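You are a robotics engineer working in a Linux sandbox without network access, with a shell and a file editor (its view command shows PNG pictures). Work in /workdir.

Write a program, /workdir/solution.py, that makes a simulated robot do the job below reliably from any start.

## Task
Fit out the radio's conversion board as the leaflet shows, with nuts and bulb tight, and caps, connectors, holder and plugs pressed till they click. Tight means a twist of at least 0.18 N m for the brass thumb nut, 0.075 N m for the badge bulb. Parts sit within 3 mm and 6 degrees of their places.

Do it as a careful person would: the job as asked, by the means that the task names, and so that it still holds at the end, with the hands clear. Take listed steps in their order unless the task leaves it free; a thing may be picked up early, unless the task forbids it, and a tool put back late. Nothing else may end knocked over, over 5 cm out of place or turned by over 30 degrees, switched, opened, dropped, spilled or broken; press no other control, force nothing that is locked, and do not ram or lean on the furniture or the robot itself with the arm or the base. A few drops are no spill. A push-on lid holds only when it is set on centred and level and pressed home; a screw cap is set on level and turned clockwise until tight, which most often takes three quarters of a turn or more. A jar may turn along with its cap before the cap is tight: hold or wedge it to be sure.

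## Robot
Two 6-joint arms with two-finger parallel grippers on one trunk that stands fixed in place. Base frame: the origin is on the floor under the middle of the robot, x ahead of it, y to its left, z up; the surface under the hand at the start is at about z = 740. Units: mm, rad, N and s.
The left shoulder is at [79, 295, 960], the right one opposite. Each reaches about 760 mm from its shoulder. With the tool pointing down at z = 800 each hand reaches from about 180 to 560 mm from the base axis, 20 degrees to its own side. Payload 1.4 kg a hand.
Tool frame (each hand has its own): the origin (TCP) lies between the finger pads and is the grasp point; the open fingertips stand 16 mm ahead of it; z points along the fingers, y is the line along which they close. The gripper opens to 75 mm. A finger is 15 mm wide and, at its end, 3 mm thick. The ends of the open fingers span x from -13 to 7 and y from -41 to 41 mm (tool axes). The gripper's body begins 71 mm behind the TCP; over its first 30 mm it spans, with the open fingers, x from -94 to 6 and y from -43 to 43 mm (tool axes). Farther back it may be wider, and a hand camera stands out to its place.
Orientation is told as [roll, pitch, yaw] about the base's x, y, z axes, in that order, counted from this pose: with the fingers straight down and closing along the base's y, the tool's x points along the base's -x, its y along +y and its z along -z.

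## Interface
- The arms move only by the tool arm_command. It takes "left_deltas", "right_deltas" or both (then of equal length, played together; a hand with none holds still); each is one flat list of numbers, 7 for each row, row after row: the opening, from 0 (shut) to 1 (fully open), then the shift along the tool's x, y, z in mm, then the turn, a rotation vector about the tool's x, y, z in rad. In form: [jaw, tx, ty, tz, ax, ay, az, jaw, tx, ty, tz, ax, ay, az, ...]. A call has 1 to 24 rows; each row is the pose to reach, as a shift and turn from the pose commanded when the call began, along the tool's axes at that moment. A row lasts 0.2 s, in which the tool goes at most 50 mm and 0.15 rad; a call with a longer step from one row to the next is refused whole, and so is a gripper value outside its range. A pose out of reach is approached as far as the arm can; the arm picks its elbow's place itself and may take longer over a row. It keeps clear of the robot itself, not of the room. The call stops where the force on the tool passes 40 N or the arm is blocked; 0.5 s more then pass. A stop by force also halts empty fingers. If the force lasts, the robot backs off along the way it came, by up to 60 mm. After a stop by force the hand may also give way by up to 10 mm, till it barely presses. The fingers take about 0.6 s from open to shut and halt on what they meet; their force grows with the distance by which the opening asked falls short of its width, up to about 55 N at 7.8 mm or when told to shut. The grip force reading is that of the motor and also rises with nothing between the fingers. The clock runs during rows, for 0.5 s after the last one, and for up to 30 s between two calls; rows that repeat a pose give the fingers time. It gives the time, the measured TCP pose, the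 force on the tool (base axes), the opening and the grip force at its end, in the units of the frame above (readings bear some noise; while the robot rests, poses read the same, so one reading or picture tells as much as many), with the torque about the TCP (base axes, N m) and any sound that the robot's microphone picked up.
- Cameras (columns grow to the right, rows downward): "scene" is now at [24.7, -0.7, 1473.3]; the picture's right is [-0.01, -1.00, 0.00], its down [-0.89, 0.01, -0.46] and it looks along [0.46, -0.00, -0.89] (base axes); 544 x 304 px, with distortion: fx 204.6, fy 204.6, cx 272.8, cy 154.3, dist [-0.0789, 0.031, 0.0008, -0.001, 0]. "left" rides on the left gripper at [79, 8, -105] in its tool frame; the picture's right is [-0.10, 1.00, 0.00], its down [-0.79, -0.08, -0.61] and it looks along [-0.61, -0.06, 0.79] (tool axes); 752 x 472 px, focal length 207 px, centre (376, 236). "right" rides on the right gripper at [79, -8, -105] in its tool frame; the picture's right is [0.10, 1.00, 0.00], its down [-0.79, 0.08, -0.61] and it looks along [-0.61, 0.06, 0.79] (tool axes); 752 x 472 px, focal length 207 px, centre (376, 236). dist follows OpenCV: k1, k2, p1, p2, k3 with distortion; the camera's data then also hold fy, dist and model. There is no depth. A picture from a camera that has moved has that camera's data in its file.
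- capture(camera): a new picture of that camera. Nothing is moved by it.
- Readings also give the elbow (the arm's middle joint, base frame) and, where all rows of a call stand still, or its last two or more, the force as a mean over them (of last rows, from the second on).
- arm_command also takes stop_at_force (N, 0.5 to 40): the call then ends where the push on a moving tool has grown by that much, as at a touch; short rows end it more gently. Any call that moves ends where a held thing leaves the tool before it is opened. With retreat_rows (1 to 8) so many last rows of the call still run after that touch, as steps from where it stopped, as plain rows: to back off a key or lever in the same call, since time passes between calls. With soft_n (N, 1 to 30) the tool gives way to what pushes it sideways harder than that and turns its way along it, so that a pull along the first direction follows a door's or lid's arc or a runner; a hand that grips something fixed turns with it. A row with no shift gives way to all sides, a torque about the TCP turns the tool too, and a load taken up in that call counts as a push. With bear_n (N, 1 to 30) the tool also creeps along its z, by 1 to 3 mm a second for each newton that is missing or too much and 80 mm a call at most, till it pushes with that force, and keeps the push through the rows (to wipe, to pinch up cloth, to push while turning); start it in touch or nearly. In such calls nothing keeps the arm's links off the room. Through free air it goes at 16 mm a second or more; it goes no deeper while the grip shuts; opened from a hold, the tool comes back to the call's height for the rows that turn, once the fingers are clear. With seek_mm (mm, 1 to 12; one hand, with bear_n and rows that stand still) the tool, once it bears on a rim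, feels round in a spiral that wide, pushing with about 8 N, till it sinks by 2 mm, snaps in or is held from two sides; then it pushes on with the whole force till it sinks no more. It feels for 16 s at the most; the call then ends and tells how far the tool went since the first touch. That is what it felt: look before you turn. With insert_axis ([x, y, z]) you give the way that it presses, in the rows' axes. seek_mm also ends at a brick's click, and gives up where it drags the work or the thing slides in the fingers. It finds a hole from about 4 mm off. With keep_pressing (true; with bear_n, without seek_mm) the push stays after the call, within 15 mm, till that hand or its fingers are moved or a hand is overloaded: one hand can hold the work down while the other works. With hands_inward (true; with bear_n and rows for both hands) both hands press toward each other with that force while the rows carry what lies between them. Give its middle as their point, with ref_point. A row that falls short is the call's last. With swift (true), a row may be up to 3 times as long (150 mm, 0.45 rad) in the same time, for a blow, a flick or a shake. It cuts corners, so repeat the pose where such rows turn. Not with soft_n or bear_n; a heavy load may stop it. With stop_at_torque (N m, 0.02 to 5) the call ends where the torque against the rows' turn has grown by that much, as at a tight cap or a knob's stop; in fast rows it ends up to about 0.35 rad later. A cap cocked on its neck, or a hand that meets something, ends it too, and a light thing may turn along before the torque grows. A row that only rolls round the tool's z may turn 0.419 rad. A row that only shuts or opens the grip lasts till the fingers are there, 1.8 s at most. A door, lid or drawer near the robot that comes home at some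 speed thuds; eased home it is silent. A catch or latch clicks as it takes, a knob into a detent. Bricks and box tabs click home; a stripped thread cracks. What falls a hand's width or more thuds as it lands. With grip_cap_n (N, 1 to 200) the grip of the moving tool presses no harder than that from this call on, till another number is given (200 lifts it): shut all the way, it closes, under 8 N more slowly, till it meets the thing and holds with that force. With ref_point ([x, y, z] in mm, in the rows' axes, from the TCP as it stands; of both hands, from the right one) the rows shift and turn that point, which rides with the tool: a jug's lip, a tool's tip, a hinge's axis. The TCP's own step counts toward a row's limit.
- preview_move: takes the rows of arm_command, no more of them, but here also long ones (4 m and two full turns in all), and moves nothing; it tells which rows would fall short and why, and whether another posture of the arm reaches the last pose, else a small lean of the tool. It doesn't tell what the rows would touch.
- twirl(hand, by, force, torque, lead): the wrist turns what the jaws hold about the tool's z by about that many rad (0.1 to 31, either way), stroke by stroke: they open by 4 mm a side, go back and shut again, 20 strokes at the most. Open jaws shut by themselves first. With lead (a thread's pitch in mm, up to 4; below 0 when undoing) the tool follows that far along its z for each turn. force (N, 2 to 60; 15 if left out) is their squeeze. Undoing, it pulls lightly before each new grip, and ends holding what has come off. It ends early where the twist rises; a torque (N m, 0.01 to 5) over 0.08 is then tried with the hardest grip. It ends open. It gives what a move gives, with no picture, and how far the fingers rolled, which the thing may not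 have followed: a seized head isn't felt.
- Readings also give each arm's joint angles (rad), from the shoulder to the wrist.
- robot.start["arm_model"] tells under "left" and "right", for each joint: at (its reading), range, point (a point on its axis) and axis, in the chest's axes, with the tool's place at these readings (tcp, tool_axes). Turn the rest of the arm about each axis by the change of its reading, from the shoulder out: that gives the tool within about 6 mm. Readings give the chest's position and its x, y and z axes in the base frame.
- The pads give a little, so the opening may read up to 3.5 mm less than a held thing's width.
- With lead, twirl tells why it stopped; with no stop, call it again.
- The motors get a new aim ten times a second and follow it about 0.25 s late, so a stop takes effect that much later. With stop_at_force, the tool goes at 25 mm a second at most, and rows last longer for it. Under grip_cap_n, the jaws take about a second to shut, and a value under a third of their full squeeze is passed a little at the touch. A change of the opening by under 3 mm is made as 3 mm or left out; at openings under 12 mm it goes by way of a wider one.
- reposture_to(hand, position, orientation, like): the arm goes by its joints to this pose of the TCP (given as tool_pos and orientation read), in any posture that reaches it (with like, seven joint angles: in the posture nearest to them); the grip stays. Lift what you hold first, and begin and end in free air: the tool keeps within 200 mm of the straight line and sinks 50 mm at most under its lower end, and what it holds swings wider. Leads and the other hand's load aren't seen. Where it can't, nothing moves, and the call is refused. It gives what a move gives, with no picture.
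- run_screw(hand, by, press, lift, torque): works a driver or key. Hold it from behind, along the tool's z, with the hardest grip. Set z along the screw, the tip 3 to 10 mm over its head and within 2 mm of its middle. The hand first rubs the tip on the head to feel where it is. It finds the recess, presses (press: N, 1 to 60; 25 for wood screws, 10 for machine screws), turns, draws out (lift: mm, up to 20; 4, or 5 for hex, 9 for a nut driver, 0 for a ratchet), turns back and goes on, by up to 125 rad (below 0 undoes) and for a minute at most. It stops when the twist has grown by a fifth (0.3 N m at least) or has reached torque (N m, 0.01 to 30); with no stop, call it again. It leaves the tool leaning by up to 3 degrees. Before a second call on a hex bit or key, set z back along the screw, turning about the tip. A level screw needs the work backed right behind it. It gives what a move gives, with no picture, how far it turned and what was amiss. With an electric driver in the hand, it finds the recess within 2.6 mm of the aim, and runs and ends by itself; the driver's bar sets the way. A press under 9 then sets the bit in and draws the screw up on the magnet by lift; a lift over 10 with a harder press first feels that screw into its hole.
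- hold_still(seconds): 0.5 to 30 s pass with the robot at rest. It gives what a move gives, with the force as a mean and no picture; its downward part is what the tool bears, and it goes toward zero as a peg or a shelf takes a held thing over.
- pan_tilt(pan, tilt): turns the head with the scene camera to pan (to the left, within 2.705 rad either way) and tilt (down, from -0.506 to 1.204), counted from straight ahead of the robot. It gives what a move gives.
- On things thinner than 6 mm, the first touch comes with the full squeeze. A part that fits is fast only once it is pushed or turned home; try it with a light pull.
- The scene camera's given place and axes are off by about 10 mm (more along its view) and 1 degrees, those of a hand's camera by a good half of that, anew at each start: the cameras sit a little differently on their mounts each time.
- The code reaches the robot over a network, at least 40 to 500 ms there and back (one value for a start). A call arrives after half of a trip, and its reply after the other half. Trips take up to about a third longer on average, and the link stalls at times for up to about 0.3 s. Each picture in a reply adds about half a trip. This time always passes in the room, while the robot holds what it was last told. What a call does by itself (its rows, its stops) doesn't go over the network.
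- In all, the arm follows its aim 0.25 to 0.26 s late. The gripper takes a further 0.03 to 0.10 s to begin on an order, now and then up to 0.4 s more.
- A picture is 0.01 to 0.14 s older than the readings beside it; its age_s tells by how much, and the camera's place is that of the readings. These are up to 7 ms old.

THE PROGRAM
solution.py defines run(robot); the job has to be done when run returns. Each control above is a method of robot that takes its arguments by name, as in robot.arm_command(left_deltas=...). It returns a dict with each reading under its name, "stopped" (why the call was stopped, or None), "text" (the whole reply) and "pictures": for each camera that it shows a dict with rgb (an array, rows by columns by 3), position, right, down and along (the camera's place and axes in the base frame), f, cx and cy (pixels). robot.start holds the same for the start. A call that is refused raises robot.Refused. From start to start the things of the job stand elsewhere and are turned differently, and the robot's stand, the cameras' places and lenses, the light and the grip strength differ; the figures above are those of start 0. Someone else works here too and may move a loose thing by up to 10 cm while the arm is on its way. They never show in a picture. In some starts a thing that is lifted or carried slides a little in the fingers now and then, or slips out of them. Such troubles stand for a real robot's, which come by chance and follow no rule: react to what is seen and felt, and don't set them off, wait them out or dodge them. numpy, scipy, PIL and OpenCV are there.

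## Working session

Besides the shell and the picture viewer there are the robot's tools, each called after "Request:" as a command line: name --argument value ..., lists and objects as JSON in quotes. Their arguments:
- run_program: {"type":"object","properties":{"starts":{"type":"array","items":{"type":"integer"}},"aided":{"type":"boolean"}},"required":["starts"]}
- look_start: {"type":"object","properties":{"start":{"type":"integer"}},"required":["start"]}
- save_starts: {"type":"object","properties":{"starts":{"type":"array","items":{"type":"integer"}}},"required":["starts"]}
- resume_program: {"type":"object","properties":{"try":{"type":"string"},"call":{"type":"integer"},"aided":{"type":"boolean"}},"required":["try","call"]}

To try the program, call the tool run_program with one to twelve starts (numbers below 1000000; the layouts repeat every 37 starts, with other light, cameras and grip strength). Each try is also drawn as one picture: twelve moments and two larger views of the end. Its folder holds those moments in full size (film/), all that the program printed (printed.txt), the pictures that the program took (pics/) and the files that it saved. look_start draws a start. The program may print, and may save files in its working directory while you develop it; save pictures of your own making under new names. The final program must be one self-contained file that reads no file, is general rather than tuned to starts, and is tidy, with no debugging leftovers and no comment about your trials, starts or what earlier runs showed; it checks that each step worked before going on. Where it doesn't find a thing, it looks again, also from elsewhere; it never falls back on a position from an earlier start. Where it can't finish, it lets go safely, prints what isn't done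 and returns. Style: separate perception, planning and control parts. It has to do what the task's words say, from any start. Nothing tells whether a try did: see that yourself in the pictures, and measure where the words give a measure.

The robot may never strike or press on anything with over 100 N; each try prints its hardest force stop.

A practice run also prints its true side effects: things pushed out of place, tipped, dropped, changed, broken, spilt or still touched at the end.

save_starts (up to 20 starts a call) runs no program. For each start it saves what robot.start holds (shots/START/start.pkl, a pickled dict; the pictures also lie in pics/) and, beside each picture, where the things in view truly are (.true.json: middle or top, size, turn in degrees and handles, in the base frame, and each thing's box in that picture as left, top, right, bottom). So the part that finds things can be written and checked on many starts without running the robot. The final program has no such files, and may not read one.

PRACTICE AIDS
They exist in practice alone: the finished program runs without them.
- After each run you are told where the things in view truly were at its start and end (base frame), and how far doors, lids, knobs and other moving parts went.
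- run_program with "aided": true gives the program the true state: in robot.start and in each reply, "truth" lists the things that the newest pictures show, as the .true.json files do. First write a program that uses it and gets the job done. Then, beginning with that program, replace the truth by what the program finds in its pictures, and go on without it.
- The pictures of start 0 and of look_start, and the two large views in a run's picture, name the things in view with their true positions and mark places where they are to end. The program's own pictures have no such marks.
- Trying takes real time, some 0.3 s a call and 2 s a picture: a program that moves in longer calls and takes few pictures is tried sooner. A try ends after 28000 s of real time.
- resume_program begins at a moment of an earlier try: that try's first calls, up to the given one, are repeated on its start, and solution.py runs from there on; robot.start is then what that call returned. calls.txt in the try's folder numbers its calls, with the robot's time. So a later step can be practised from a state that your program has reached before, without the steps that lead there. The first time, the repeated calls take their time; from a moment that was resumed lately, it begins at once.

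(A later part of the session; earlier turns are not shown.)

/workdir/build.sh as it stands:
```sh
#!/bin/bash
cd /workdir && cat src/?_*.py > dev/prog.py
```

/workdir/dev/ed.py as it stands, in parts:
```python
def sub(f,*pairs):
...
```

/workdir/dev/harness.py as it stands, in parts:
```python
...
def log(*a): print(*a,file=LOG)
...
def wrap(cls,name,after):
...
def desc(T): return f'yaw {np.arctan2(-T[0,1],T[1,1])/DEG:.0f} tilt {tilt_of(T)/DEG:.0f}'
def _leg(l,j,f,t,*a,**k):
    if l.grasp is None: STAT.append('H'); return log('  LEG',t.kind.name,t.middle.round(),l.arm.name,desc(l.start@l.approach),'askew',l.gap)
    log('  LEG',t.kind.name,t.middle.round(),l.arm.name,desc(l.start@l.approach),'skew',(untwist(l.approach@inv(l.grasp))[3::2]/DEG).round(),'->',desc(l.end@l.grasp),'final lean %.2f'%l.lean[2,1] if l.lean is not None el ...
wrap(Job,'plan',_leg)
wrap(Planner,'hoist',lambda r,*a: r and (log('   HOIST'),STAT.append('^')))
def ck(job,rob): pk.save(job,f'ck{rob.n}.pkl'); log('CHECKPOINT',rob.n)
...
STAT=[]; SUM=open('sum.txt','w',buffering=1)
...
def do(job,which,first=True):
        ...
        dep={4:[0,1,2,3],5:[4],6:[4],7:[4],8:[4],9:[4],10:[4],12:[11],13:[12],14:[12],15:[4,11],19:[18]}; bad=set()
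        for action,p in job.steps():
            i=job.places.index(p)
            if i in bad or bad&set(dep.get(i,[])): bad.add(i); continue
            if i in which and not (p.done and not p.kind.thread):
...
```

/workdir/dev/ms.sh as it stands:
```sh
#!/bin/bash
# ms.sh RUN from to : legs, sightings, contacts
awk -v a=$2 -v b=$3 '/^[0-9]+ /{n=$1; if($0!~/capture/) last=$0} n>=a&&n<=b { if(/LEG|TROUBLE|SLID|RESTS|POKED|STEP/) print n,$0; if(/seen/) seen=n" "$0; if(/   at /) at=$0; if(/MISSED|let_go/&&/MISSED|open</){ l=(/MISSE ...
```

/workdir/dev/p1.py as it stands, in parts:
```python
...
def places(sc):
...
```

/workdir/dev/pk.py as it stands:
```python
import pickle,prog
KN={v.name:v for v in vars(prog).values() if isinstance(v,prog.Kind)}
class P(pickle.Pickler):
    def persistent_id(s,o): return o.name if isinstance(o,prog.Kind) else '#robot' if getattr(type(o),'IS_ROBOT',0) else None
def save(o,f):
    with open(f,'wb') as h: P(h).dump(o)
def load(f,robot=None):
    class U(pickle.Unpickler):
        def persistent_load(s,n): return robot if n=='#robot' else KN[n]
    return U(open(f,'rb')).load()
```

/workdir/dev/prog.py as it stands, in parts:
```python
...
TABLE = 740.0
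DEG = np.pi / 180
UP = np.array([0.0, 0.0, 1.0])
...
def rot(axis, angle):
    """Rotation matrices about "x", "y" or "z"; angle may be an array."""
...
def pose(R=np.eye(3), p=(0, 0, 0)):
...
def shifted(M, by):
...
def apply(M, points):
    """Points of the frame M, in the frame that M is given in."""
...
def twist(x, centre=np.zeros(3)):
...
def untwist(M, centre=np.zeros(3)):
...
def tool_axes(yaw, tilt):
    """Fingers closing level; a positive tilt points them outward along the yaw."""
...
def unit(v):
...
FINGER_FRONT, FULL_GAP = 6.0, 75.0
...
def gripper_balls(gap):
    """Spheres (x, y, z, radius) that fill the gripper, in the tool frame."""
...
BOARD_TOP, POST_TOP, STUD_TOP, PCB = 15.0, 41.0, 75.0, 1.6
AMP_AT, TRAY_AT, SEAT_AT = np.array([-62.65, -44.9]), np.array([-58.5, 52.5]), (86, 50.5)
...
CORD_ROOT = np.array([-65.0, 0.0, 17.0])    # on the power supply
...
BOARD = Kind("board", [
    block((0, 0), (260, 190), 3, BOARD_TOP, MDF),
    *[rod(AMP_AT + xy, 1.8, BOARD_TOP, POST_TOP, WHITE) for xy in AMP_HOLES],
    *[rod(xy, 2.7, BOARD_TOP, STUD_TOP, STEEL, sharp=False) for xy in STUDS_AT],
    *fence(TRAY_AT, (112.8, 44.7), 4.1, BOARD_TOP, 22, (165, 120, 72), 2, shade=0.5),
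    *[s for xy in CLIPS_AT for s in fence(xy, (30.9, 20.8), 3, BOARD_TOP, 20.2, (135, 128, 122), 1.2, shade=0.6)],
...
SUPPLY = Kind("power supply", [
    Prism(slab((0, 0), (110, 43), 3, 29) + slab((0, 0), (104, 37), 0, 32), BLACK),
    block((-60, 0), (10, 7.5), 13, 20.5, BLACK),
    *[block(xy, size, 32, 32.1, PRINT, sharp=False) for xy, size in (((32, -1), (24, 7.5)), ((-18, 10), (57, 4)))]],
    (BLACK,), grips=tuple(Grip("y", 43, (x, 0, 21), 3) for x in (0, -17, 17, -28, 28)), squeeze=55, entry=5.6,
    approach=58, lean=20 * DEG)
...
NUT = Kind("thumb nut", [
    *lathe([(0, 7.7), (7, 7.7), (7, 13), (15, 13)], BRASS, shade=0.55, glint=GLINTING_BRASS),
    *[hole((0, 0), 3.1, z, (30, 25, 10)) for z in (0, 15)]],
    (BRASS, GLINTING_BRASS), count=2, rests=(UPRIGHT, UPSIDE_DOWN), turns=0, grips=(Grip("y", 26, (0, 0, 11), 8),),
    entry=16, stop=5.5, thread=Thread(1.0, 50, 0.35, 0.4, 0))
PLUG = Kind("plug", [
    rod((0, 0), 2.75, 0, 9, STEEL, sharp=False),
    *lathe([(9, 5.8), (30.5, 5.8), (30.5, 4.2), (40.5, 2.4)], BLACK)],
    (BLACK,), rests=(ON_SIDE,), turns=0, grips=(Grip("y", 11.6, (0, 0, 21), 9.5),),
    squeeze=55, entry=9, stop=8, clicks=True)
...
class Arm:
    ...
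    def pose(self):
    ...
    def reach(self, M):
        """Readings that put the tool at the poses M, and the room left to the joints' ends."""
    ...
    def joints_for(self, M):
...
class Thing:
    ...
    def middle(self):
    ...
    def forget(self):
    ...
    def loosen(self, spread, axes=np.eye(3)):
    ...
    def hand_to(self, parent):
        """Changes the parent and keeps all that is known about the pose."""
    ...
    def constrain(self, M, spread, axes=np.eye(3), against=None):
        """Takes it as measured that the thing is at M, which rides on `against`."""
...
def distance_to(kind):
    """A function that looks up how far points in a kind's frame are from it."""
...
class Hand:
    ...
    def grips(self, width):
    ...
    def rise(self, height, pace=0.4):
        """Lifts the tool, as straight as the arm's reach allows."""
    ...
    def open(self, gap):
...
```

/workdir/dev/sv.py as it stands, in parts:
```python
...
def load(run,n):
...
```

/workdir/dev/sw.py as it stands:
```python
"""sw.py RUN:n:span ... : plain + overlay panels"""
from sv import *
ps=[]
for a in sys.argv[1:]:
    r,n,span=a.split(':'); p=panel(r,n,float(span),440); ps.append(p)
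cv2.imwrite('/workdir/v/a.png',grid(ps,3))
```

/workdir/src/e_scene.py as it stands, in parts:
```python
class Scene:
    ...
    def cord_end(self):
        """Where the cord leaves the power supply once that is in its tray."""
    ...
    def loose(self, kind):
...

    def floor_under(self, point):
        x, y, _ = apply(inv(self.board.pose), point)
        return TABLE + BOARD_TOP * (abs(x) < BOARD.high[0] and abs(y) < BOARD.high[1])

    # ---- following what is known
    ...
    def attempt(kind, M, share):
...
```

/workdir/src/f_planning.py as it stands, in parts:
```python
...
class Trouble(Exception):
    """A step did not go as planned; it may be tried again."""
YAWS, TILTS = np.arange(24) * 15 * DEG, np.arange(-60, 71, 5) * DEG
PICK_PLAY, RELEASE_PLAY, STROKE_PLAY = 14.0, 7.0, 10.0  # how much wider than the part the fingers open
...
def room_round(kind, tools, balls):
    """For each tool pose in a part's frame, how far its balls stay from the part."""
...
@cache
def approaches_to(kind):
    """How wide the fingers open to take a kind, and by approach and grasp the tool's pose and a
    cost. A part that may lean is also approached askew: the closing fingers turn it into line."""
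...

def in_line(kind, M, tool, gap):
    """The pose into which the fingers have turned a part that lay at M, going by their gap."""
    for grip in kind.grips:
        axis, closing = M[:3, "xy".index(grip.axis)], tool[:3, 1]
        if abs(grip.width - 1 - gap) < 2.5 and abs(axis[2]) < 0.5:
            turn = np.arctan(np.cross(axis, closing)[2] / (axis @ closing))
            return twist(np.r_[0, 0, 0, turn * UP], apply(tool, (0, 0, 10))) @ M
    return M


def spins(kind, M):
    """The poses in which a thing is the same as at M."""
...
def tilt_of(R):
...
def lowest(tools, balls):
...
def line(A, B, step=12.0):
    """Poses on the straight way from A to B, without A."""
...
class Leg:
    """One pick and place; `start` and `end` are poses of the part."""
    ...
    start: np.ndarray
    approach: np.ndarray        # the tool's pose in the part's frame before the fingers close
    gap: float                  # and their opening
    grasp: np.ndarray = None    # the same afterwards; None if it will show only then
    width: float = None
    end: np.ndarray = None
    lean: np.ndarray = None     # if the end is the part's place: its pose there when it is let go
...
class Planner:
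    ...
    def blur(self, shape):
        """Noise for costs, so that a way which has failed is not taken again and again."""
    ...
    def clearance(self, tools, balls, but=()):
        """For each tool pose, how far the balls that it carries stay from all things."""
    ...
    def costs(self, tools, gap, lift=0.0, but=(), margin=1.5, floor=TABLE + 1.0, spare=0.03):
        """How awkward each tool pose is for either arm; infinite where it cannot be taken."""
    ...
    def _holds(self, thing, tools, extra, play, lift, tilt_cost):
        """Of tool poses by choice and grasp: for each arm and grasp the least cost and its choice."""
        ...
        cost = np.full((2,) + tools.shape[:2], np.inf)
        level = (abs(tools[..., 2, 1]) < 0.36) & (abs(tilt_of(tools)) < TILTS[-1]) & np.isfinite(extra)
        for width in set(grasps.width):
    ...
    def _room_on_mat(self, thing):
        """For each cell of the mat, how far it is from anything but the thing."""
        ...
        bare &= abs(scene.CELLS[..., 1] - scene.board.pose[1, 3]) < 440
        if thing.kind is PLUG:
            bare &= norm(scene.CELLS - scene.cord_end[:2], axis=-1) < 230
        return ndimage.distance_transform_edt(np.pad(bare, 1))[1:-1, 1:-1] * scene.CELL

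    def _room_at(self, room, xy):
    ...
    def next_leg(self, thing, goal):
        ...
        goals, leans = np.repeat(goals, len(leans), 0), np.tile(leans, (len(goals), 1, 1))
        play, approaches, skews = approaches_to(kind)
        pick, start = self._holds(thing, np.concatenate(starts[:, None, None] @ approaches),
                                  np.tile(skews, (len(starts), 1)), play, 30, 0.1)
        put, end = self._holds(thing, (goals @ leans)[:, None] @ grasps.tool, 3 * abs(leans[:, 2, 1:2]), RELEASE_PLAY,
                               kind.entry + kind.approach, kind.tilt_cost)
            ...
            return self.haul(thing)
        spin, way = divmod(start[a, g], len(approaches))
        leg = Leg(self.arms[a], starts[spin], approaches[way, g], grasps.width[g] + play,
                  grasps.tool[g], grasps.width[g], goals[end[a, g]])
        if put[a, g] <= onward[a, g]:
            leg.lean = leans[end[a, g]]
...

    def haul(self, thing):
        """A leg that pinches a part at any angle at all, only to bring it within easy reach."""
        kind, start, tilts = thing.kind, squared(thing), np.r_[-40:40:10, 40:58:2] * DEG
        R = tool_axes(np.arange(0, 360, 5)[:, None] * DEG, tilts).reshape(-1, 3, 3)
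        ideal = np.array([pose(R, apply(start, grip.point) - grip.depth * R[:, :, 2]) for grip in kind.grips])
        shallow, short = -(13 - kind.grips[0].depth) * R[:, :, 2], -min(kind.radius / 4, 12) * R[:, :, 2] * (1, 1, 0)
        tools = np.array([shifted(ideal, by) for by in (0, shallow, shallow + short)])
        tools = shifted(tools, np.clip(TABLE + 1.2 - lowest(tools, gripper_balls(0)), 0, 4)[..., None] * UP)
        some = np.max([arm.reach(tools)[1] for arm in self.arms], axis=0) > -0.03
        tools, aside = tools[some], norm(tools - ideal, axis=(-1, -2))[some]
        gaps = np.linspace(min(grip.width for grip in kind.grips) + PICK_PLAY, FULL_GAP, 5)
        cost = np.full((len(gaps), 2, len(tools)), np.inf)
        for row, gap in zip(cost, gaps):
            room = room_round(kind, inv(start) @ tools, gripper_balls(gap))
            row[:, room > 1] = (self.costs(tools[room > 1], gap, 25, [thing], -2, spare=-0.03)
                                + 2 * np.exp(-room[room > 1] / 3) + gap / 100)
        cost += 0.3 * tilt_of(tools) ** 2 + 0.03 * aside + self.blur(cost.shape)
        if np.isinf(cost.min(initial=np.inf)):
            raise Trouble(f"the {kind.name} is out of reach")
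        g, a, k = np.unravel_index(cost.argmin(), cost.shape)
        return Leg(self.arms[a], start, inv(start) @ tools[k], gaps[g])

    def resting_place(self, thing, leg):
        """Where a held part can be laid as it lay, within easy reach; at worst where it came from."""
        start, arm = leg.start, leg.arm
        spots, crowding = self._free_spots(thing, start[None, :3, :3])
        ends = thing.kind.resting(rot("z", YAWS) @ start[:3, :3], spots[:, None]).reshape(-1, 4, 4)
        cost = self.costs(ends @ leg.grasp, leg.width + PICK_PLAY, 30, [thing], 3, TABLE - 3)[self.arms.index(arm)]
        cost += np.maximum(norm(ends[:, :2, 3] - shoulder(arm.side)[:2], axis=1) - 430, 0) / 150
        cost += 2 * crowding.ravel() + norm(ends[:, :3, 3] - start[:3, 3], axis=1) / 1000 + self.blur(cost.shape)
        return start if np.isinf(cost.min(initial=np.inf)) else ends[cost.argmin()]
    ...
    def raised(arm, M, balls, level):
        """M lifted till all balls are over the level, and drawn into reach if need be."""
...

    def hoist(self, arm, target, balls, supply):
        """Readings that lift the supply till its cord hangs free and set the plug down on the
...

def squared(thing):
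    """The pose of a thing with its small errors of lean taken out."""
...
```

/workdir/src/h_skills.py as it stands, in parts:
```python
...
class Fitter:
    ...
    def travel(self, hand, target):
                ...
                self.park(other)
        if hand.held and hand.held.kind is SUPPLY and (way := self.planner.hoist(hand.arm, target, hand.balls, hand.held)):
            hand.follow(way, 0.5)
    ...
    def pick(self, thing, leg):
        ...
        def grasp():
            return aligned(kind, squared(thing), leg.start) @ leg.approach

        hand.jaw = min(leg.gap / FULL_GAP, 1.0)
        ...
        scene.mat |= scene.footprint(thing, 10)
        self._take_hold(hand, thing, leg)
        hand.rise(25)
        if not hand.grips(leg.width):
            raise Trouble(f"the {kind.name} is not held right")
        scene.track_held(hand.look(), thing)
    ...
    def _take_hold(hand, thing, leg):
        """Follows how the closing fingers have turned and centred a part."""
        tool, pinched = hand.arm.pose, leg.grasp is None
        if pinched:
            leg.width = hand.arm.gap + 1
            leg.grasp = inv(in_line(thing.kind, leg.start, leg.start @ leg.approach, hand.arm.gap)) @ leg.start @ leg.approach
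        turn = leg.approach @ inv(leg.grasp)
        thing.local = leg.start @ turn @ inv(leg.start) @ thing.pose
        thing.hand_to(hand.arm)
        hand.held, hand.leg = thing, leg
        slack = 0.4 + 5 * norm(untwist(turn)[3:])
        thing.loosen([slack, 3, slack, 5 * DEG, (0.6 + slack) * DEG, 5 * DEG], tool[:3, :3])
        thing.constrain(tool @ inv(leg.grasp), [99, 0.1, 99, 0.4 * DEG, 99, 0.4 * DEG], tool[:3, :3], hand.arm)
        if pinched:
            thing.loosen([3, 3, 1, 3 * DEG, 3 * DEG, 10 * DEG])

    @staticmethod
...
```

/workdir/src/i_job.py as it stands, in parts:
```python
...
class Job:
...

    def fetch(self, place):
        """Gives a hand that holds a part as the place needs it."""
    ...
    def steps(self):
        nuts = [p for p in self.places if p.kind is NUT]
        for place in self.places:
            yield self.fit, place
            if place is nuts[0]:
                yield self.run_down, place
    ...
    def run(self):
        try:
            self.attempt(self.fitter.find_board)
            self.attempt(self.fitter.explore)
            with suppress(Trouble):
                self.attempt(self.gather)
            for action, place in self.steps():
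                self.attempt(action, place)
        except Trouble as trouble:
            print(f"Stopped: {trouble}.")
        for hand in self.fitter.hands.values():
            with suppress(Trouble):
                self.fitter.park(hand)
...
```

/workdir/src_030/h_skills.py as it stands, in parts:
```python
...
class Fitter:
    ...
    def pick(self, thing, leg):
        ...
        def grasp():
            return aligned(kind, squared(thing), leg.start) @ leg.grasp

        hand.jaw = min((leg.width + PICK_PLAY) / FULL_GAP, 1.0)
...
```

```bash
cd /workdir/runs && for d in 032_start*; do awk -v d=${d#032_} '/LEG power/{l=$0; sub(/.*\] (left|right)/,"",l); sub(/width.*/,"",l); p=$4 $5} /close<pick/{g=$0; sub(/.*gap/,"",g)} /rise<pick/&&l{h=$0; sub(/.*gap/,"",h); print d,p,l,g,substr(h,1,11); l=""}' $d/log.txt; done | sed -E 's/ +/ /g' | grep -v "skew \[ \?-\?0. -\?0.\]"; grep -h "LEG power" 032_start*/log.txt | grep -o "final lean.*" | sort | uniq -c
```

```text
start0 [358.470. yaw 157 tilt -20 skew [ 0. -24.] -> yaw 87 tilt -20 final lean 0.00 44.5 52.9 43.2 46.6
start0 [361.470. yaw -12 tilt -30 skew [-10. -12.] -> yaw 87 tilt -30 final lean 0.00 44.5 54.5 44.2 52.4
start1 [576.255. yaw -60 tilt 5 skew [-10. -12.] -> yaw 91 tilt 5 final lean 0.34 43.9 55.3 43.5 53.3
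start14 [628.322. yaw 105 tilt -10 skew [10. 12.] -> yaw 91 tilt -10 final lean 0.26 44.2 59.2 44.2 58.6
start15 [649.218. yaw 96 tilt -35 skew [20. 12.] -> yaw 93 tilt -35 final lean 0.17 44.4 52.4 0.0 33.5 s
start15 [658.216. yaw 106 tilt -35 skew [10. 12.] -> yaw 93 tilt -35 final lean 0.17 44.2 53.0 44.2 52.4
start2 [648.347. yaw 102 tilt -10 skew [20. 12.] -> yaw 89 tilt -10 final lean 0.00 45.4 58.8 44.5 51.8
start3 [636.288. yaw 90 tilt 20 skew [ 20. -12.] -> yaw -89 tilt 20 final lean 0.00 45.8 50.5 44.5 43.9
start4 [668.347. yaw -107 tilt 0 skew [20. 0.] -> yaw -91 tilt 0 final lean 0.26 45.4 46.7 43.9 49.8
start5 [641.286. yaw -112 tilt -20 skew [-10. -12.] -> yaw 91 tilt -20 final lean 0.00 44.2 57.3 43.7 53.9
start7 [662.301. yaw 110 tilt -30 skew [20. 12.] -> yaw 92 tilt -30 final lean 0.00 46.6 50.8 45.4 44.9
start8 [713.335. yaw 57 tilt 40 skew [ 20. -24.] -> yaw -0 tilt 40 [420. 410. 740.] 45.3 54.8 44.0 48.2
start9 [607.284. yaw 96 tilt -25 skew [10. 0.] -> yaw 90 tilt -25 final lean 0.00 45.2 56.6 45.2 56.3
     14 final lean 0.00 width 43
      3 final lean 0.09 width 43
      2 final lean 0.17 width 43
      3 final lean 0.26 width 43
      6 final lean 0.34 width 43
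```

```bash
cd /workdir/dev && ./ms.sh 032_start17 54 150 200 | grep -v "SLID"; ./ms.sh 032_start17 241 261 200;  ./ms.sh 032_start1 62 90 200; ./ms.sh 032_start14 30 70 200;  ./ms.sh 032_start4 30 70 200; ./ms.sh 032_start15 50 110 200; ./ms.sh 032_start7 50 90 200
```

```text
54 LEG power supply [434. 529. 756.] left yaw -0 tilt -0 skew [0. 0.] -> yaw 89 tilt -0 final lean 0.34 width 43
MISS 71 seen [1.3 2. 15.8 19.8 -0.3 0.2] slid [0.7 -2.3 0.3] TRUE-err [0.4 0.9 -4.9] tilt 21 (20) dyaw 1 | at [1.5 4.2 11.9 20.7 -0.8 -0. ] F [1.7 2.1 7.8] M [-0.45 0.28 -0.22] gap 42.7 53.1
MISS 79 seen [-0.2 1.7 12.9 20. -0.1 0. ] slid [0.6 -2.1 0.4] TRUE-err [0.9 0.3 -3. ] tilt 20 (20) dyaw -0 | at [1.8 3.7 9.8 20.7 -0.9 -0.2] F [-2.9 2. 5.6] M [-0.36 0.22 -0.16] gap 42.7 52.8
90 TROUBLE the board is not where it was
IN 87 seen [0.7 0.2 11.9 19.9 -0.3 -0.1] slid [0.5 -1.9 0.5] TRUE-err [1. -0.3 -2.9] tilt 20 (20) dyaw 0 | at [2.6 2.4 19.2 20.1 -0.6 -0.2] F [-0.8 -1. -0.7] M [-0.03 -0.02 0.02] gap 42.7 53.1
103 LEG power supply [435. 530. 756.] left yaw -1 tilt 10 skew [-0. 0.] -> yaw 89 tilt 10 final lean 0.34 width 43
MISS 120 seen [3. 1.7 16.1 19.9 -0.4 0. ] slid [0.2 1.5 0.5] TRUE-err [2.8 -0.8 -0.2] tilt 20 (20) dyaw 0 | at [0.4 1.1 13.4 20. -0.2 -0. ] F [-0.2 0. 12.3] M [-0.15 0.29 0.06] gap 42.7 53.0
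MISS 125 seen [2.3 1.4 14.4 20. -0.4 -0.1] slid [0.2 1.5 0.5] TRUE-err [2.4 -0.4 -0.4] tilt 20 (20) dyaw 0 | at [0.2 1.4 13.2 19.8 -0.1 -0.1] F [-7.6 0.9 10.8] M [-0.17 0.3 0.02] gap 42.7 52.4
MISS 133 seen [2.3 1.4 14. 19.9 -0.4 -0.2] slid [0.2 1.5 0.6] TRUE-err [2.5 -0.4 -0.1] tilt 20 (20) dyaw -1 | at [-0.5 0.7 13.4 19.6 -0.1 0.1] F [-0.4 -2.5 12.4] M [-0.11 0.29 0.11] gap 42.7 53.3
MISS 141 seen [1.2 0.8 14.9 19.6 -0.3 0.1] slid [0.2 1.6 0.7] TRUE-err [2.5 0.1 -0. ] tilt 20 (20) dyaw -0 | at [-0.9 1.6 13.4 19.8 0.1 0.1] F [-1.3 -1.8 13.6] M [-0.07 0.39 0.21] gap 42.7 52.7
241 LEG power supply [479. 514. 756.] left yaw -45 tilt 10 skew [0. 0.] -> yaw -92 tilt 10 final lean 0.34 width 43
250 SLID
IN 258 seen [0.5 3.2 7.5 20.3 -0.2 0. ] slid [-0.3 -0.8 0.8] TRUE-err [-0.8 0.7 0.5] tilt 21 (20) dyaw -0 | at [-0. 3.5 7.4 20.2 -0.1 -0.1] F [1.2 -0.2 0.3] M [0.07 0.14 0.05] gap 42.7 52.7
261 RESTS [0.67 -0.76 -0.11 -1.49 0.3 0.19] TRUE-err [-0.1 0.7 0. ] tilt 0 (2) dyaw -0
261 STEP fit 12 clamp bar
261 LEG clamp bar [553. 345. 746.] left yaw -34 tilt 35 skew [0. -0.] -> yaw -2 tilt 35 final lean -0.00 width 22
IN 84 seen [-0.7 0.5 6.7 19.8 0.2 0.1] slid [-0.4 0.5 0.1] TRUE-err [3. 1.6 1.2] tilt 21 (20) dyaw -0 | at [-0.4 2.4 7.9 20. 0.1 0.2] F [-6.5 2.9 0.2] M [-0.1 0.06 -0.03] gap 42.5 57.0
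87 RESTS [-0.59 -1.16 0.16 -0.95 1.05 0.99] TRUE-err [2.7 0.6 -0.3] tilt 0 (1) dyaw -1
87 STEP fit 12 clamp bar
87 LEG clamp bar [447. 414. 746.] left yaw -61 tilt 35 skew [0. -0.] -> yaw 1 tilt 35 final lean -0.00 width 22
31 STEP fit 11 power supply
31 LEG power supply [628. 322. 756.] left yaw 105 tilt -10 skew [10. 12.] -> yaw 91 tilt -10 final lean 0.26 width 43
IN 52 seen [-0.7 2.3 4.6 15.2 -0.2 0. ] slid [1.2 5.2 -1.5] TRUE-err [0.1 -1.4 -0.1] tilt 9 (15) dyaw 0 | at [0.4 2.4 5.2 15.4 -0.2 0. ] F [-0.2 0.7 0.7] M [0.17 0.12 -0.02] gap 44.2 58.3
57 RESTS [-1.11 -0.31 0.79 -0.99 0.1 0.2 ] TRUE-err [0.5 -0.3 -0.8] tilt 0 (1) dyaw -0
57 STEP fit 12 clamp bar
57 LEG clamp bar [481. 290. 746.] left yaw 64 tilt 35 skew [0. -0.] -> yaw 1 tilt 35 final lean -0.00 width 22
IN 50 seen [0.6 2.1 4.7 15.5 -0.1 0.1] slid [0.5 7.9 0.9] TRUE-err [-0.8 -1.5 -1.2] tilt 8 (15) dyaw -0 | at [-0. 3.3 4.5 15.4 -0.1 0.2] F [2.6 -2.4 1.4] M [0.06 0.1 0.01] gap 43.9 49.3
53 RESTS [0.85 -1.6 -0.38 -0.66 0.26 0.1 ] TRUE-err [-1.2 -0.3 0.3] tilt 0 (1) dyaw -0
53 STEP fit 12 clamp bar
53 LEG clamp bar [438. 403. 746.] left yaw -42 tilt 25 skew [0. -0.] -> yaw -0 tilt 25 final lean -0.00 width 22
54 LEG power supply [658. 216. 756.] left yaw 106 tilt -35 skew [10. 12.] -> yaw 93 tilt -35 final lean 0.17 width 43
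MISS 69 seen [-0.3 1.8 9.4 9.9 0.6 0.6] slid [-1.8 2.5 -5.2] TRUE-err [0.2 0.9 -3.3] tilt 4 (10) dyaw -2 | at [2.1 1.8 7. 10.4 -0.9 -0.2] F [-1.8 1.1 2.8] M [0.23 0.13 0.06] gap 43.7 50.6
74 SLID
MISS 74 seen [-0.5 -0.3 10. 10. 2.1 0.2] slid [-3.8 2.5 -8.1] TRUE-err [-0.1 1. -3. ] tilt 5 (10) dyaw -1 | at [2.5 0.5 6.8 10.1 -1. -0.4] F [-9. 1.5 4.2] M [0.24 0.09 0.01] gap 43.4 48.7
80 SLID
MISS 80 seen [-0.6 -1.1 10.5 9.6 2.8 0.2] slid [-6.3 2. -11.6] TRUE-err [-0.1 0.7 -2.5] tilt 7 (10) dyaw -1 | at [2.2 0.7 7.9 10.2 -1.2 -0.3] F [-6.9 0.8 3.3] M [0.26 0.07 0.04] gap 43.0 46.5
88 SLID
IN 88 seen [2. -0.1 4.3 10. -0.7 -0.1] slid [-9.1 3.5 -12.1] TRUE-err [-0.6 1.7 -0.1] tilt 10 (10) dyaw -1 | at [2.9 0.3 5.7 10.1 -1.1 -0.1] F [-8.7 1.9 2.6] M [0.11 0.01 -0.02] gap 42.7 45.3
91 RESTS [0.05 -1.04 0.67 -1.06 -0.98 -0.37] TRUE-err [1.4 0.5 -0.6] tilt 0 (1) dyaw -1
91 STEP fit 12 clamp bar
91 LEG clamp bar [399. 2. 746.] left yaw -14 tilt 40 skew [-0. -0.] -> yaw 3 tilt 40 final lean -0.00 width 22
MISS 106 seen [-0.4 0.2 33.7 0.1 0. 0.1] slid [0.1 -0.1 -0.1] TRUE-err [1.7 1.4 -0.7] tilt 0 (0) dyaw -1 | at [0. 0.4 26.4 0.2 -0. -0.1] F [-6.3 3.8 6.1] M [-0.03 0.19 -0.04] gap 20.9 36.3
53 LEG power supply [385. 243. 756.] left yaw 47 tilt -25 skew [0. -0.] -> yaw 92 tilt -25 final lean 0.00 width 43
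MISS 68 seen [-0.8 0.8 6.8 -0.1 0.1 0.2] slid [2.3 0.8 1.6] TRUE-err [3.2 -0.2 0.1] tilt 1 (0) dyaw 1 | at [3.6 -1.7 4.1 -0.5 -1.3 -0.2] F [-9.5 2.3 2.5] M [-0.1 -0.09 -0.05] gap 42.8 51.2
MISS 77 seen [0.1 0.8 5. -0. -1.3 0.1] slid [2.3 0.8 1.6] TRUE-err [2.7 -0.2 0.1] tilt 0 (1) dyaw 1 | at [2.7 -1.5 3.4 -0.2 -1.2 -0.1] F [-9.7 3. 3.3] M [-0.14 0.04 0.03] gap 42.8 51.2
IN 84 seen [-0.7 0. 0.8 -0.4 -0.4 0. ] slid [2.3 0.8 1.7] TRUE-err [3.2 -0.5 0.2] tilt 1 (1) dyaw -0 | at [-0. -1.5 0.3 -0.5 -0.2 -0. ] F [-3.8 0.8 2.6] M [-0.05 0.02 -0.02] gap 42.8 50.6
87 RESTS [-0.22 0.27 -0.3 0.04 -1.46 -0.12] TRUE-err [3. -0.7 0.4] tilt 0 (1) dyaw 0
87 STEP fit 12 clamp bar
87 LEG clamp bar [353. 406. 746.] left yaw -48 tilt 25 skew [0. -0.] -> yaw 2 tilt 25 final lean -0.00 width 22
```

```bash
cd /workdir && python3 -c "
import json,glob
f=sorted(glob.glob('shots/2/pics/*scene*.true.json')+glob.glob('shots/2/*scene*.true.json'))[0]
for t in json.load(open(f)) if isinstance(json.load(open(f)),list) else json.load(open(f))['things']:
    if 'supply' in t['name'] or 'plug' in t['name']: print(t)
"; cd dev; python3 sw.py 032_start7:68:95 032_start0:47:95 032_start17:120:95
```

```text
{'name': 'black power supply', 'centre': [653.0, 339.0, 756.0], 'size': [120.0, 43.0, 32.0], 'yaw': -91.0, 'tilt': 0, 'foot_top_z': [740.0, 772.0]}
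```

View /workdir/v/a.png

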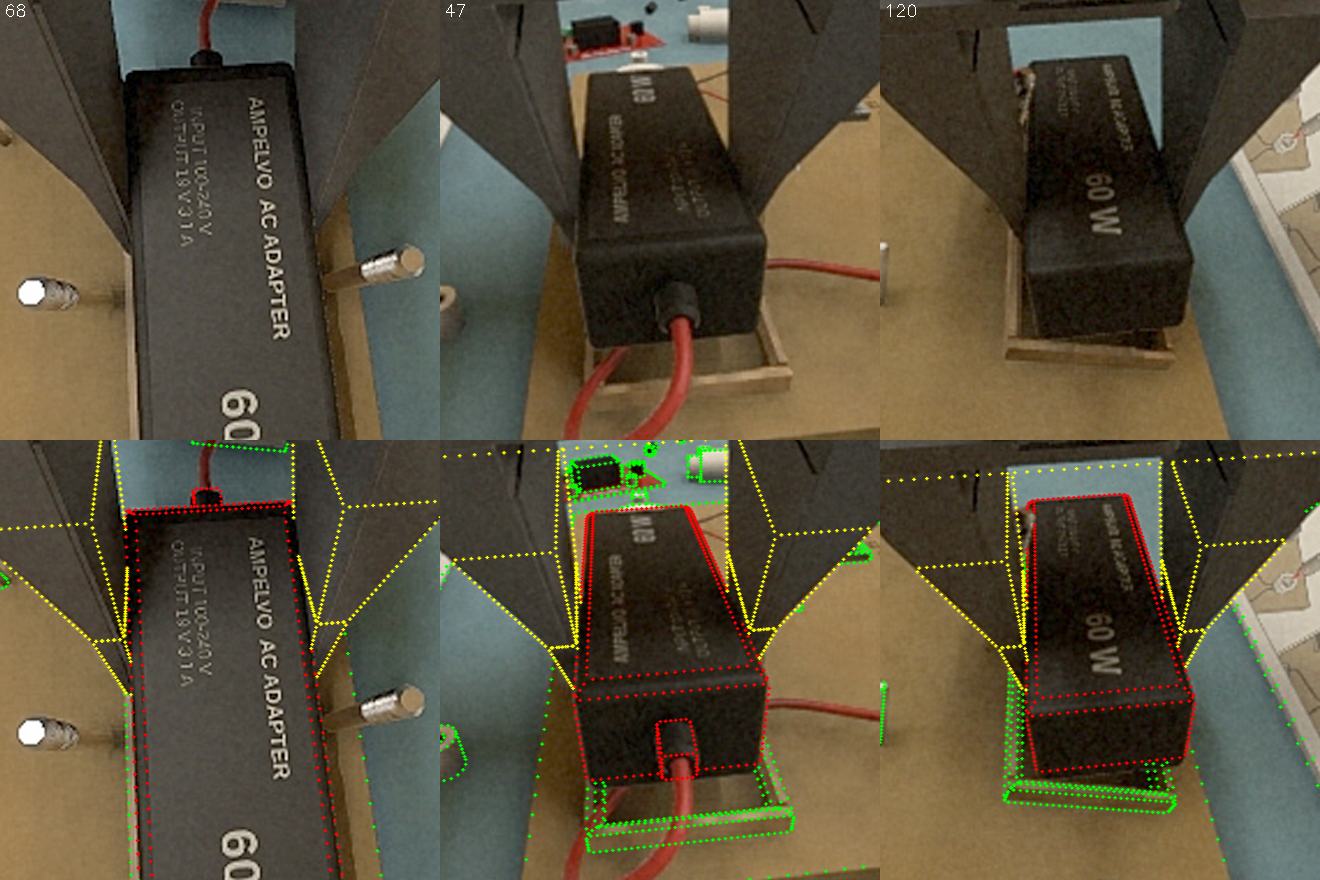

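```bash
cd /workdir/dev && cat > t2.py <<'E'
import pickle,sys,numpy as np
from prog import *
np.set_printoptions(precision=1,suppress=True)
for n in (71,120,125,133):
    s=pickle.load(open(f'/workdir/runs/032_start17/st/{n}.pkl','rb')); T={k:M for k,M,h in s['things']}
    B=T['board']; P=T['power supply']; tool=s['tool']; tray=B@pose(p=(*TRAY_AT,BOARD_TOP))
    print(n,'tool in PSU',(inv(P)@tool)[:3,3],'psu in tray',(inv(tray)@P)[:3,3])
    b=gripper_balls(s['gap']); p=apply(inv(B)@tool,b[:,:3]); d=distance_to(BOARD)(p)-b[:,3]; k=d.argmin(); print('  grip room',d.min().round(1),b[k],p[k]-(*TRAY_AT,BOARD_TOP))
    c=apply(inv(tray)@P,[(0,y,z) for y in(-21.5,21.5) for z in (0,32)]); print('  corners',c[:,1:].ravel())
E
python3 t2.py
```

```text
71 tool in PSU [-17.5  -0.1  25.9] psu in tray [ 2.2  2.1 15.7]
  grip room 6.9 [  1.9  25.4 -11.    4.1] [-13.6 -34.4  41.4]
  corners [-18.1   8.4 -29.   38.5  22.3  22.9  11.5  53.1]
120 tool in PSU [29.5  0.1 29.2] psu in tray [ 2.1  1.7 15.9]
  grip room 5.3 [-27.3  28.4 -26.    7.1] [  9.3 -45.3  62.5]
  corners [-18.5   8.6 -29.4  38.7  21.9  23.2  11.1  53.3]
125 tool in PSU [29.6  0.  29.2] psu in tray [ 1.8  1.5 14.5]
  grip room 5.1 [-27.3  28.4 -26.    7.1] [  9.  -45.7  60.9]
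  corners [-18.7   7.1 -29.7  37.2  21.7  21.9  10.7  51.9]
133 tool in PSU [29.6  0.  29.1] psu in tray [ 1.6  1.8 14.1]
  grip room 4.7 [-27.3  28.4 -26.    7.1] [  8.8 -45.3  60.6]
  corners [-18.4   6.8 -29.3  36.9  22.   21.5  11.1  51.6]
```

```bash
cd /workdir && cat dev/ed.py && cp -r src src_032 && cat > /tmp/e1.py <<'E'
import sys; sys.path.insert(0,'/workdir/dev')
from ed import sub
import re
P='/workdir/src/f_planning.py'
s=open(P).read()
a=s.index('@cache\ndef approaches_to'); b=s.index('def spins')
s=s[:a]+'''def in_line(kind, M, tool, gap):
    """The pose into which the fingers have turned a part that lay at M, going by their gap."""
    for grip in kind.grips:
        axis, closing = M[:3, "xy".index(grip.axis)], tool[:3, 1]
        if abs(grip.width - gap) < 4 and abs(axis[2]) < 0.5:
            turn = Rotation.align_vectors(closing * np.sign(axis @ closing), axis)[0].as_rotvec()
            return twist(np.r_[0, 0, 0, turn], apply(tool, (0, 0, 10))) @ M
    return M


'''+s[b:]
a=s.index('    def haul(self'); b=s.index('    def resting_place')
s=s[:a]+'''    def haul(self, thing):
        """A leg that pinches a part at any angle at all, only to bring it within easy reach."""
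        kind, start, tilts = thing.kind, squared(thing), np.r_[-40:40:10, 40:58:2] * DEG
        leans = start[:3, :3] @ rot("x", np.unique(np.linspace(-1, 1, 5) * kind.lean)) @ start[:3, :3].T
        R = (leans[:, None, None] @ tool_axes(np.arange(0, 360, 5)[:, None] * DEG, tilts)).reshape(-1, 3, 3)
        ideal = np.array([pose(R, apply(start, grip.point) - grip.depth * R[:, :, 2]) for grip in kind.grips])
        shallow, short = -(13 - kind.grips[0].depth) * R[:, :, 2], -min(kind.radius / 4, 12) * R[:, :, 2] * (1, 1, 0)
        tools = np.array([shifted(ideal, by) for by in (0, shallow, shallow + short)])
        some = np.max([arm.reach(tools)[1] for arm in self.arms], axis=0) > -0.03
        some[some] = room_round(kind, inv(start) @ tools[some], gripper_balls(FULL_GAP)[::12]) > 1
        tools, ideal = tools[some], np.broadcast_to(ideal, tools.shape)[some]
        best = np.inf, None
        for gap in np.linspace(min(grip.width for grip in kind.grips) + PICK_PLAY, FULL_GAP, 5):
            balls = gripper_balls(gap)
            lifted = shifted(tools, np.outer(np.clip(TABLE + 1.2 - lowest(tools, balls), 0, 5), UP))
            room = room_round(kind, inv(start) @ lifted, balls)
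            fits = lifted[room > 1]
            cost = (self.costs(fits, gap, 25, [thing], -2, spare=-0.03) + 2 * np.exp(-room[room > 1] / 3) + gap / 100
                    + 0.3 * tilt_of(fits) ** 2 + 6 * fits[:, 2, 1] ** 2 + self.blur((2, len(fits)))
                    + 0.03 * norm(fits - ideal[room > 1], axis=(1, 2)))
            if cost.min(initial=np.inf) < best[0]:
                a, k = np.unravel_index(cost.argmin(), cost.shape)
                best = cost.min(), Leg(self.arms[a], start, inv(start) @ fits[k], gap)
        if best[1] is None:
            raise Trouble(f"the {kind.name} is out of reach")
        return best[1]

'''+s[b:]
a=s.index('    def hoist(self'); b=s.index('def squared')
s=s[:a]+'''    def lead_in(self, arm, target, balls, supply):
        """Readings that take the supply to a spot from which its cord will trail behind it to
        the target, or None where it will anyway. Across the board the cord has to hang free."""
        here, there = supply.pose, target @ supply.local
        outward = -unit(there[:3, 0] * (1, 1, 0))
        crossing = (there[:3, 3] - here[:3, 3]) @ outward > 40 and self.scene.on_board((here + there)[:3, 3] / 2)
        straight = here[:3, 0] @ there[:3, 0] > 0.65 and not self.setbacks
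        if not crossing and (straight or not self.scene.on_board(there[:3, 3])):
            return None
        heights = (250, 215, 180, 145) if crossing else (65, 80, 100)
        angles, ranks = (a.ravel() for a in np.meshgrid(np.arange(-90, 91, 15) * DEG, range(len(heights))))
        root, ways = apply(there, CORD_ROOT), rot("z", angles) @ outward
        tools = shifted(target, 160 * ways - 35 * outward + np.outer(TABLE + np.take(heights, ranks) - root[2], UP))
        cords = root + np.array([110, 140, 170])[:, None, None] * ways
        cost = np.exp(-self._room_at(self._room_on_mat(supply), cords[..., :2]) / 15).sum(0) * crossing
        cost += 0.3 * angles ** 2 + 0.35 * ranks + 2 * self.blur(cost.shape)
        cost += 9 * (arm.reach(tools)[1] < 0.01) + 9 * (self.clearance(tools, balls) < 12)
        if cost.min() > 8:
            return None
        if not crossing:
            return self.path(arm, tools[cost.argmin()], balls)
        up = [*map(arm.joints_for, line(arm.pose, self.raised(arm, arm.pose, balls, TABLE + 110)))]
        down = arm.joints_for(tools[cost.argmin()])
        return [*up, *(np.r_[q[0], self.HOISTED, q[4:]] for q in (up[-1], down)), down]


'''+s[b:]
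open(P,'w').write(s)
sub(P,('''    approach: np.ndarray        # the tool's pose in the part's frame before the fingers close
    gap: float                  # and their opening
    grasp: np.ndarray = None    # the same afterwards; None if it will show only then
    width: float = None
''','''    grasp: np.ndarray           # the tool's pose in the part's frame
    gap: float                  # of the open fingers
    width: float = None         # of the part between them; None if that will show only then
'''),
('''        play, approaches, skews = approaches_to(kind)
        pick, start = self._holds(thing, np.concatenate(starts[:, None, None] @ approaches),
                                  np.tile(skews, (len(starts), 1)), play, 30, 0.1)
''','''        pick, start = self._holds(thing, starts[:, None] @ grasps.tool, 0, PICK_PLAY, 30, 0.1)
'''),
('''        spin, way = divmod(start[a, g], len(approaches))
        leg = Leg(self.arms[a], starts[spin], approaches[way, g], grasps.width[g] + play,
                  grasps.tool[g], grasps.width[g], goals[end[a, g]])
''','''        width = grasps.width[g]
        leg = Leg(self.arms[a], starts[start[a, g]], grasps.tool[g], width + PICK_PLAY, width, goals[end[a, g]])
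'''),
(" & (abs(tilt_of(tools)) < TILTS[-1]) & np.isfinite(extra)"," & (abs(tilt_of(tools)) < TILTS[-1])"),
('''        if thing.kind is PLUG:
            bare &= norm(scene.CELLS - scene.cord_end[:2], axis=-1) < 230
''','''        if thing.kind is PLUG:
            cords = scene.CELLS - scene.cord_end[:2]
            bare &= (norm(cords, axis=-1) < 230) & (cords @ scene.board.pose[:2, 0] < 0)
'''),
('''        cost += 2 * crowding.ravel() +''','''        cost -= 0.5 * (thing.kind is SUPPLY) * ends[:, :3, 0] @ self.scene.board.pose[:3, 0]
        cost += 2 * crowding.ravel() +'''))
sub('/workdir/src/e_scene.py',('''    def floor_under(self, point):
        x, y, _ = apply(inv(self.board.pose), point)
        return TABLE + BOARD_TOP * (abs(x) < BOARD.high[0] and abs(y) < BOARD.high[1])
''','''    def on_board(self, point):
        return bool((abs(apply(inv(self.board.pose), point)) < BOARD.high)[:2].all())

    def floor_under(self, point):
        return TABLE + BOARD_TOP * self.on_board(point)
'''))
sub('/workdir/src/h_skills.py',('self.planner.hoist(hand.arm','self.planner.lead_in(hand.arm'),
('leg.start) @ leg.approach\n','leg.start) @ leg.grasp\n'),
('''        tool, pinched = hand.arm.pose, leg.grasp is None
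        if pinched:
            leg.width = hand.arm.gap + 1
            leg.grasp = inv(in_line(thing.kind, leg.start, leg.start @ leg.approach, hand.arm.gap)) @ leg.start @ leg.approach
        turn = leg.approach @ inv(leg.grasp)
        thing.local = leg.start @ turn @ inv(leg.start) @ thing.pose
        thing.hand_to(hand.arm)
        hand.held, hand.leg = thing, leg
        slack = 0.4 + 5 * norm(untwist(turn)[3:])
        thing.loosen([slack, 3, slack, 5 * DEG, (0.6 + slack) * DEG, 5 * DEG], tool[:3, :3])
        thing.constrain(tool @ inv(leg.grasp), [99, 0.1, 99, 0.4 * DEG, 99, 0.4 * DEG], tool[:3, :3], hand.arm)
        if pinched:
            thing.loosen([3, 3, 1, 3 * DEG, 3 * DEG, 10 * DEG])
''','''        tool, pinched = hand.arm.pose, leg.width is None
        if pinched:
            turned = in_line(thing.kind, leg.start, leg.start @ leg.grasp, hand.arm.gap)
            thing.local = turned @ inv(leg.start) @ thing.pose
            leg.grasp, leg.width = inv(turned) @ leg.start @ leg.grasp, hand.arm.gap + 1
        thing.hand_to(hand.arm)
        hand.held, hand.leg = thing, leg
        thing.loosen([0.4, 3, 0.4, 5 * DEG, 1 * DEG, 5 * DEG], tool[:3, :3])
        thing.constrain(tool @ inv(leg.grasp), [99, 0.1, 99, 0.4 * DEG, 99, 0.4 * DEG], tool[:3, :3], hand.arm)
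        if pinched:
            thing.loosen([3, 3, 2, 4 * DEG, 4 * DEG, 10 * DEG])
'''),
('''        self._take_hold(hand, thing, leg)
''','''        self._take_hold(hand, thing, leg)
        for plug in scene.loose(PLUG) if kind is SUPPLY else ():
            plug.forget()
'''))
sub('/workdir/src/i_job.py',('''    def fetch(self, place):''','''    def clear_cord(self, place):
        """Lifts the plug over the studs on to the mat if the cord has come to lie along the supply."""
        plug = self.choose(place)
        if (plug.middle - self.scene.cord_end) @ self.scene.board.pose[:3, 0] > 0:
            hand = self.fitter.pick(plug, self.plan(self.planner.haul, plug))
            hand.rise(100)
            self.fitter.lay(hand)

    def fetch(self, place):'''),
('''        nuts = [p for p in self.places if p.kind is NUT]
        for place in self.places:
            yield self.fit, place
''','''        nuts, (plug,) = ([p for p in self.places if p.kind is kind] for kind in (NUT, PLUG))
        yield from ((step,) for step in (self.fitter.find_board, self.fitter.explore, self.gather))
        for place in self.places:
            yield self.fit, place
            if place.kind is SUPPLY:
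                yield self.clear_cord, plug
'''),
('''        try:
            self.attempt(self.fitter.find_board)
            self.attempt(self.fitter.explore)
            with suppress(Trouble):
                self.attempt(self.gather)
            for action, place in self.steps():
                self.attempt(action, place)
        except Trouble as trouble:
            print(f"Stopped: {trouble}.")
''','''        for action, *args in self.steps():
            try:
                self.attempt(action, *args)
            except Trouble as trouble:
                if action not in (self.gather, self.clear_cord):
                    print(f"Stopped: {trouble}.")
                    break
'''))
sub('/workdir/dev/harness.py',('''    if l.grasp is None: STAT.append('H'); return log('  LEG',t.kind.name,t.middle.round(),l.arm.name,desc(l.start@l.approach),'askew',l.gap)
    log('  LEG',t.kind.name,t.middle.round(),l.arm.name,desc(l.start@l.approach),'skew',(untwist(l.approach@inv(l.grasp))[3::2]/DEG).round(),''','''    if l.width is None: STAT.append('H'); return log('  LEG',t.kind.name,t.middle.round(),l.arm.name,desc(l.start@l.grasp),'askew',l.gap,'lean %.2f'%(l.start@l.grasp)[2,1],'axis',l.grasp[:3,1].round(2))
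    log('  LEG',t.kind.name,t.middle.round(),l.arm.name,desc(l.start@l.grasp),'''),
("wrap(Planner,'hoist',lambda r,*a: r and (log('   HOIST'),STAT.append('^')))","wrap(Planner,'lead_in',lambda r,*a: r and (log('   LEAD IN'),STAT.append('^')))"),
('''        for action,p in job.steps():
            i=job.places.index(p)
''','''        for action,*p in job.steps():
            if not p: continue
            p=p[0]; i=job.places.index(p)
            if action==job.clear_cord:
                if 11 in which and 11 not in bad and not job.places[12].part:
                    with suppress(Trouble): job.attempt(action,p)
                continue
'''))
E
python3 /tmp/e1.py && ./build.sh && cat dev/y1.py
```

```text
def sub(f,*pairs):
    f='/workdir/'+f; s=open(f).read()
    for a,b in pairs:
        assert s.count(a)>=1,(f,a); s=s.replace(a,b)
    open(f,'w').write(s)Traceback (most recent call last):
  File "/tmp/e1.py", line 76, in <module>
    sub(P,('''    approach: np.ndarray        # the tool's pose in the part's frame before the fingers close
    ~~~^^^^^^^^^^^^^^^^^^^^^^^^^^^^^^^^^^^^^^^^^^^^^^^^^^^^^^^^^^^^^^^^^^^^^^^^^^^^^^^^^^^^^^^^^^^^^^^^^^^^^
        gap: float                  # and their opening
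        ^^^^^^^^^^^^^^^^^^^^^^^^^^^^^^^^^^^^^^^^^^^^^^^
    ...<24 lines>...
    ('''        cost += 2 * crowding.ravel() +''','''        cost -= 0.5 * (thing.kind is SUPPLY) * ends[:, :3, 0] @ self.scene.board.pose[:3, 0]
    ^^^^^^^^^^^^^^^^^^^^^^^^^^^^^^^^^^^^^^^^^^^^^^^^^^^^^^^^^^^^^^^^^^^^^^^^^^^^^^^^^^^^^^^^^^^^^^^^^^^^^^^^^^^^^^^^^^^^^^^^^^^^^^^^^^^^^^^^^^^^^
            cost += 2 * crowding.ravel() +'''))
            ^^^^^^^^^^^^^^^^^^^^^^^^^^^^^^^^^^^
  File "/workdir/dev/ed.py", line 2, in sub
    f='/workdir/'+f; s=open(f).read()
                       ~~~~^^^
FileNotFoundError: [Errno 2] No such file or directory: '/workdir//workdir/src/f_planning.py'
```

```bash
cd /workdir && cp src_032/* src/ && sed -i "s#f='/workdir/'+f;#f='/workdir/'+f.removeprefix('/workdir/');#" dev/ed.py && python3 /tmp/e1.py && ./build.sh && cat dev/y1.py
```

```text
import sys,time
from prog import *
import pk
def desc(T): return f'{np.arctan2(-T[0,1],T[1,1])/DEG:.0f}/{tilt_of(T)/DEG:.0f}'
def why(pl,th,p):
    k=th.kind; G=grasps_of(k); o=[]
    for nm,P,play,lift in(('pick',spins(k,squared(th)),PICK_PLAY,30),('put',spins(k,p.pose),RELEASE_PLAY,k.entry+k.approach)):
        c=pl._holds(th,P,0,play,lift,0)[0].min()
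        if np.isfinite(c): o.append(nm+' ok'); continue
        T=(P[:,None]@G.tool); W=np.broadcast_to(G.width,T.shape[:2]); m=(abs(T[...,2,1])<.2)&(abs(tilt_of(T))<80*DEG); T=T[m]; W=W[m]
        room=np.max([np.minimum(a.reach(T)[1],a.reach(shifted(T,lift*UP))[1]) for a in pl.arms],0)
        fl=np.array([lowest(t,gripper_balls(w+play)) for t,w in zip(T,W)])-TABLE
        cl=np.array([min(pl.clearance(t[None],gripper_balls(w+q),[th])[0] for q in(0,play)) if r>0 and f>0 else -99 for t,w,r,f in zip(T,W,room,fl)])
        j=cl.argmax(); who=''
        if cl[j]>-99: who=min((t for t in pl.scene.things if t is not th),key=lambda t:pl.clearance(T[j][None],gripper_balls(W[j]+play),[x for x in pl.scene.things if x is not t])[0]).kind.name
        o.append(f'{nm}: room {room[fl>1].max():.2f} clear {cl[j]:.1f} {who} {desc(T[j])} r{room[j]:.2f}')
    return o
def sim(n,verbose=False,dx=0):
    job=pk.load(f'/workdir/dev/ex{n}.pkl'); sc,pl=job.scene,job.planner; out=[]; pl.setbacks=[]
    for i,p in enumerate(job.places):
        k=p.kind; L=sc.loose(k)
        if not L: out.append(f'{i}:{k.name[:5]}?'); th=sc.spare(k)
        else:
            th=job.choose(p); legs=[]
            try:
                for _ in range(5):
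                    l=pl.next_leg(th,p.pose); legs.append(l); l.askew=l.grasp is None
                    if l.askew: l.grasp=l.approach; l.width=l.gap-14; l.end=pl.resting_place(th,l)
                    if k is SUPPLY: out.append(f'PSU{th.middle[:2].round()}{desc(l.start@l.approach)}{(untwist(l.approach@inv(l.grasp))[3::2]/DEG).round()}>{desc(l.end@l.grasp)}')
                    if verbose: print(i,k.name,th.middle.round(),l.arm.name,'askew %.0f'%(l.width+14) if l.askew else '',desc(l.start@l.grasp),desc(l.end@l.grasp),l.end[:3,3].round())
                    if l.lean is not None: break
                    sc.mat|=sc.footprint(th,10); th.put(settled(k,l.end),sc.AT_REST)
                ln=np.arcsin(l.lean[2,1])/DEG if l.lean is not None else 99
                if len(legs)>2 or legs[0].askew or abs(ln)>1: out.append(f'{i}:{k.name[:3]}x{len(legs)}'+f'H{legs[0].width+14:.0f}({desc(legs[0].start@legs[0].grasp)})'*legs[0].askew+f'L{ln:.0f}({desc(l.end@l.grasp)})'*int(abs(ln)>1))
            except Trouble as t: out.append(f'\n   **{i}:{k.name[:5]}{th.middle[:2].round()} {t} **')
        if th.known: sc.mat|=sc.footprint(th,10)
        th.put(p.pose,np.full(6,.01),p.host); p.part=th
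        try:
            if k.thread: a,s,w=pl.stroke(th,p.pose); out+=[f'{i}:stroke{len(s)}']*(len(s)<16)
            if k.clicks: pl.poke(th,p.pose)
        except Trouble as t: out.append(f'**{i}:{t}**')
    print(n,sc.board.pose[:2,3].round(),*out,flush=True)
if __name__=='__main__':
    for n in sys.argv[1:]:
        if n!='v': sim(int(n),'v' in sys.argv)
```

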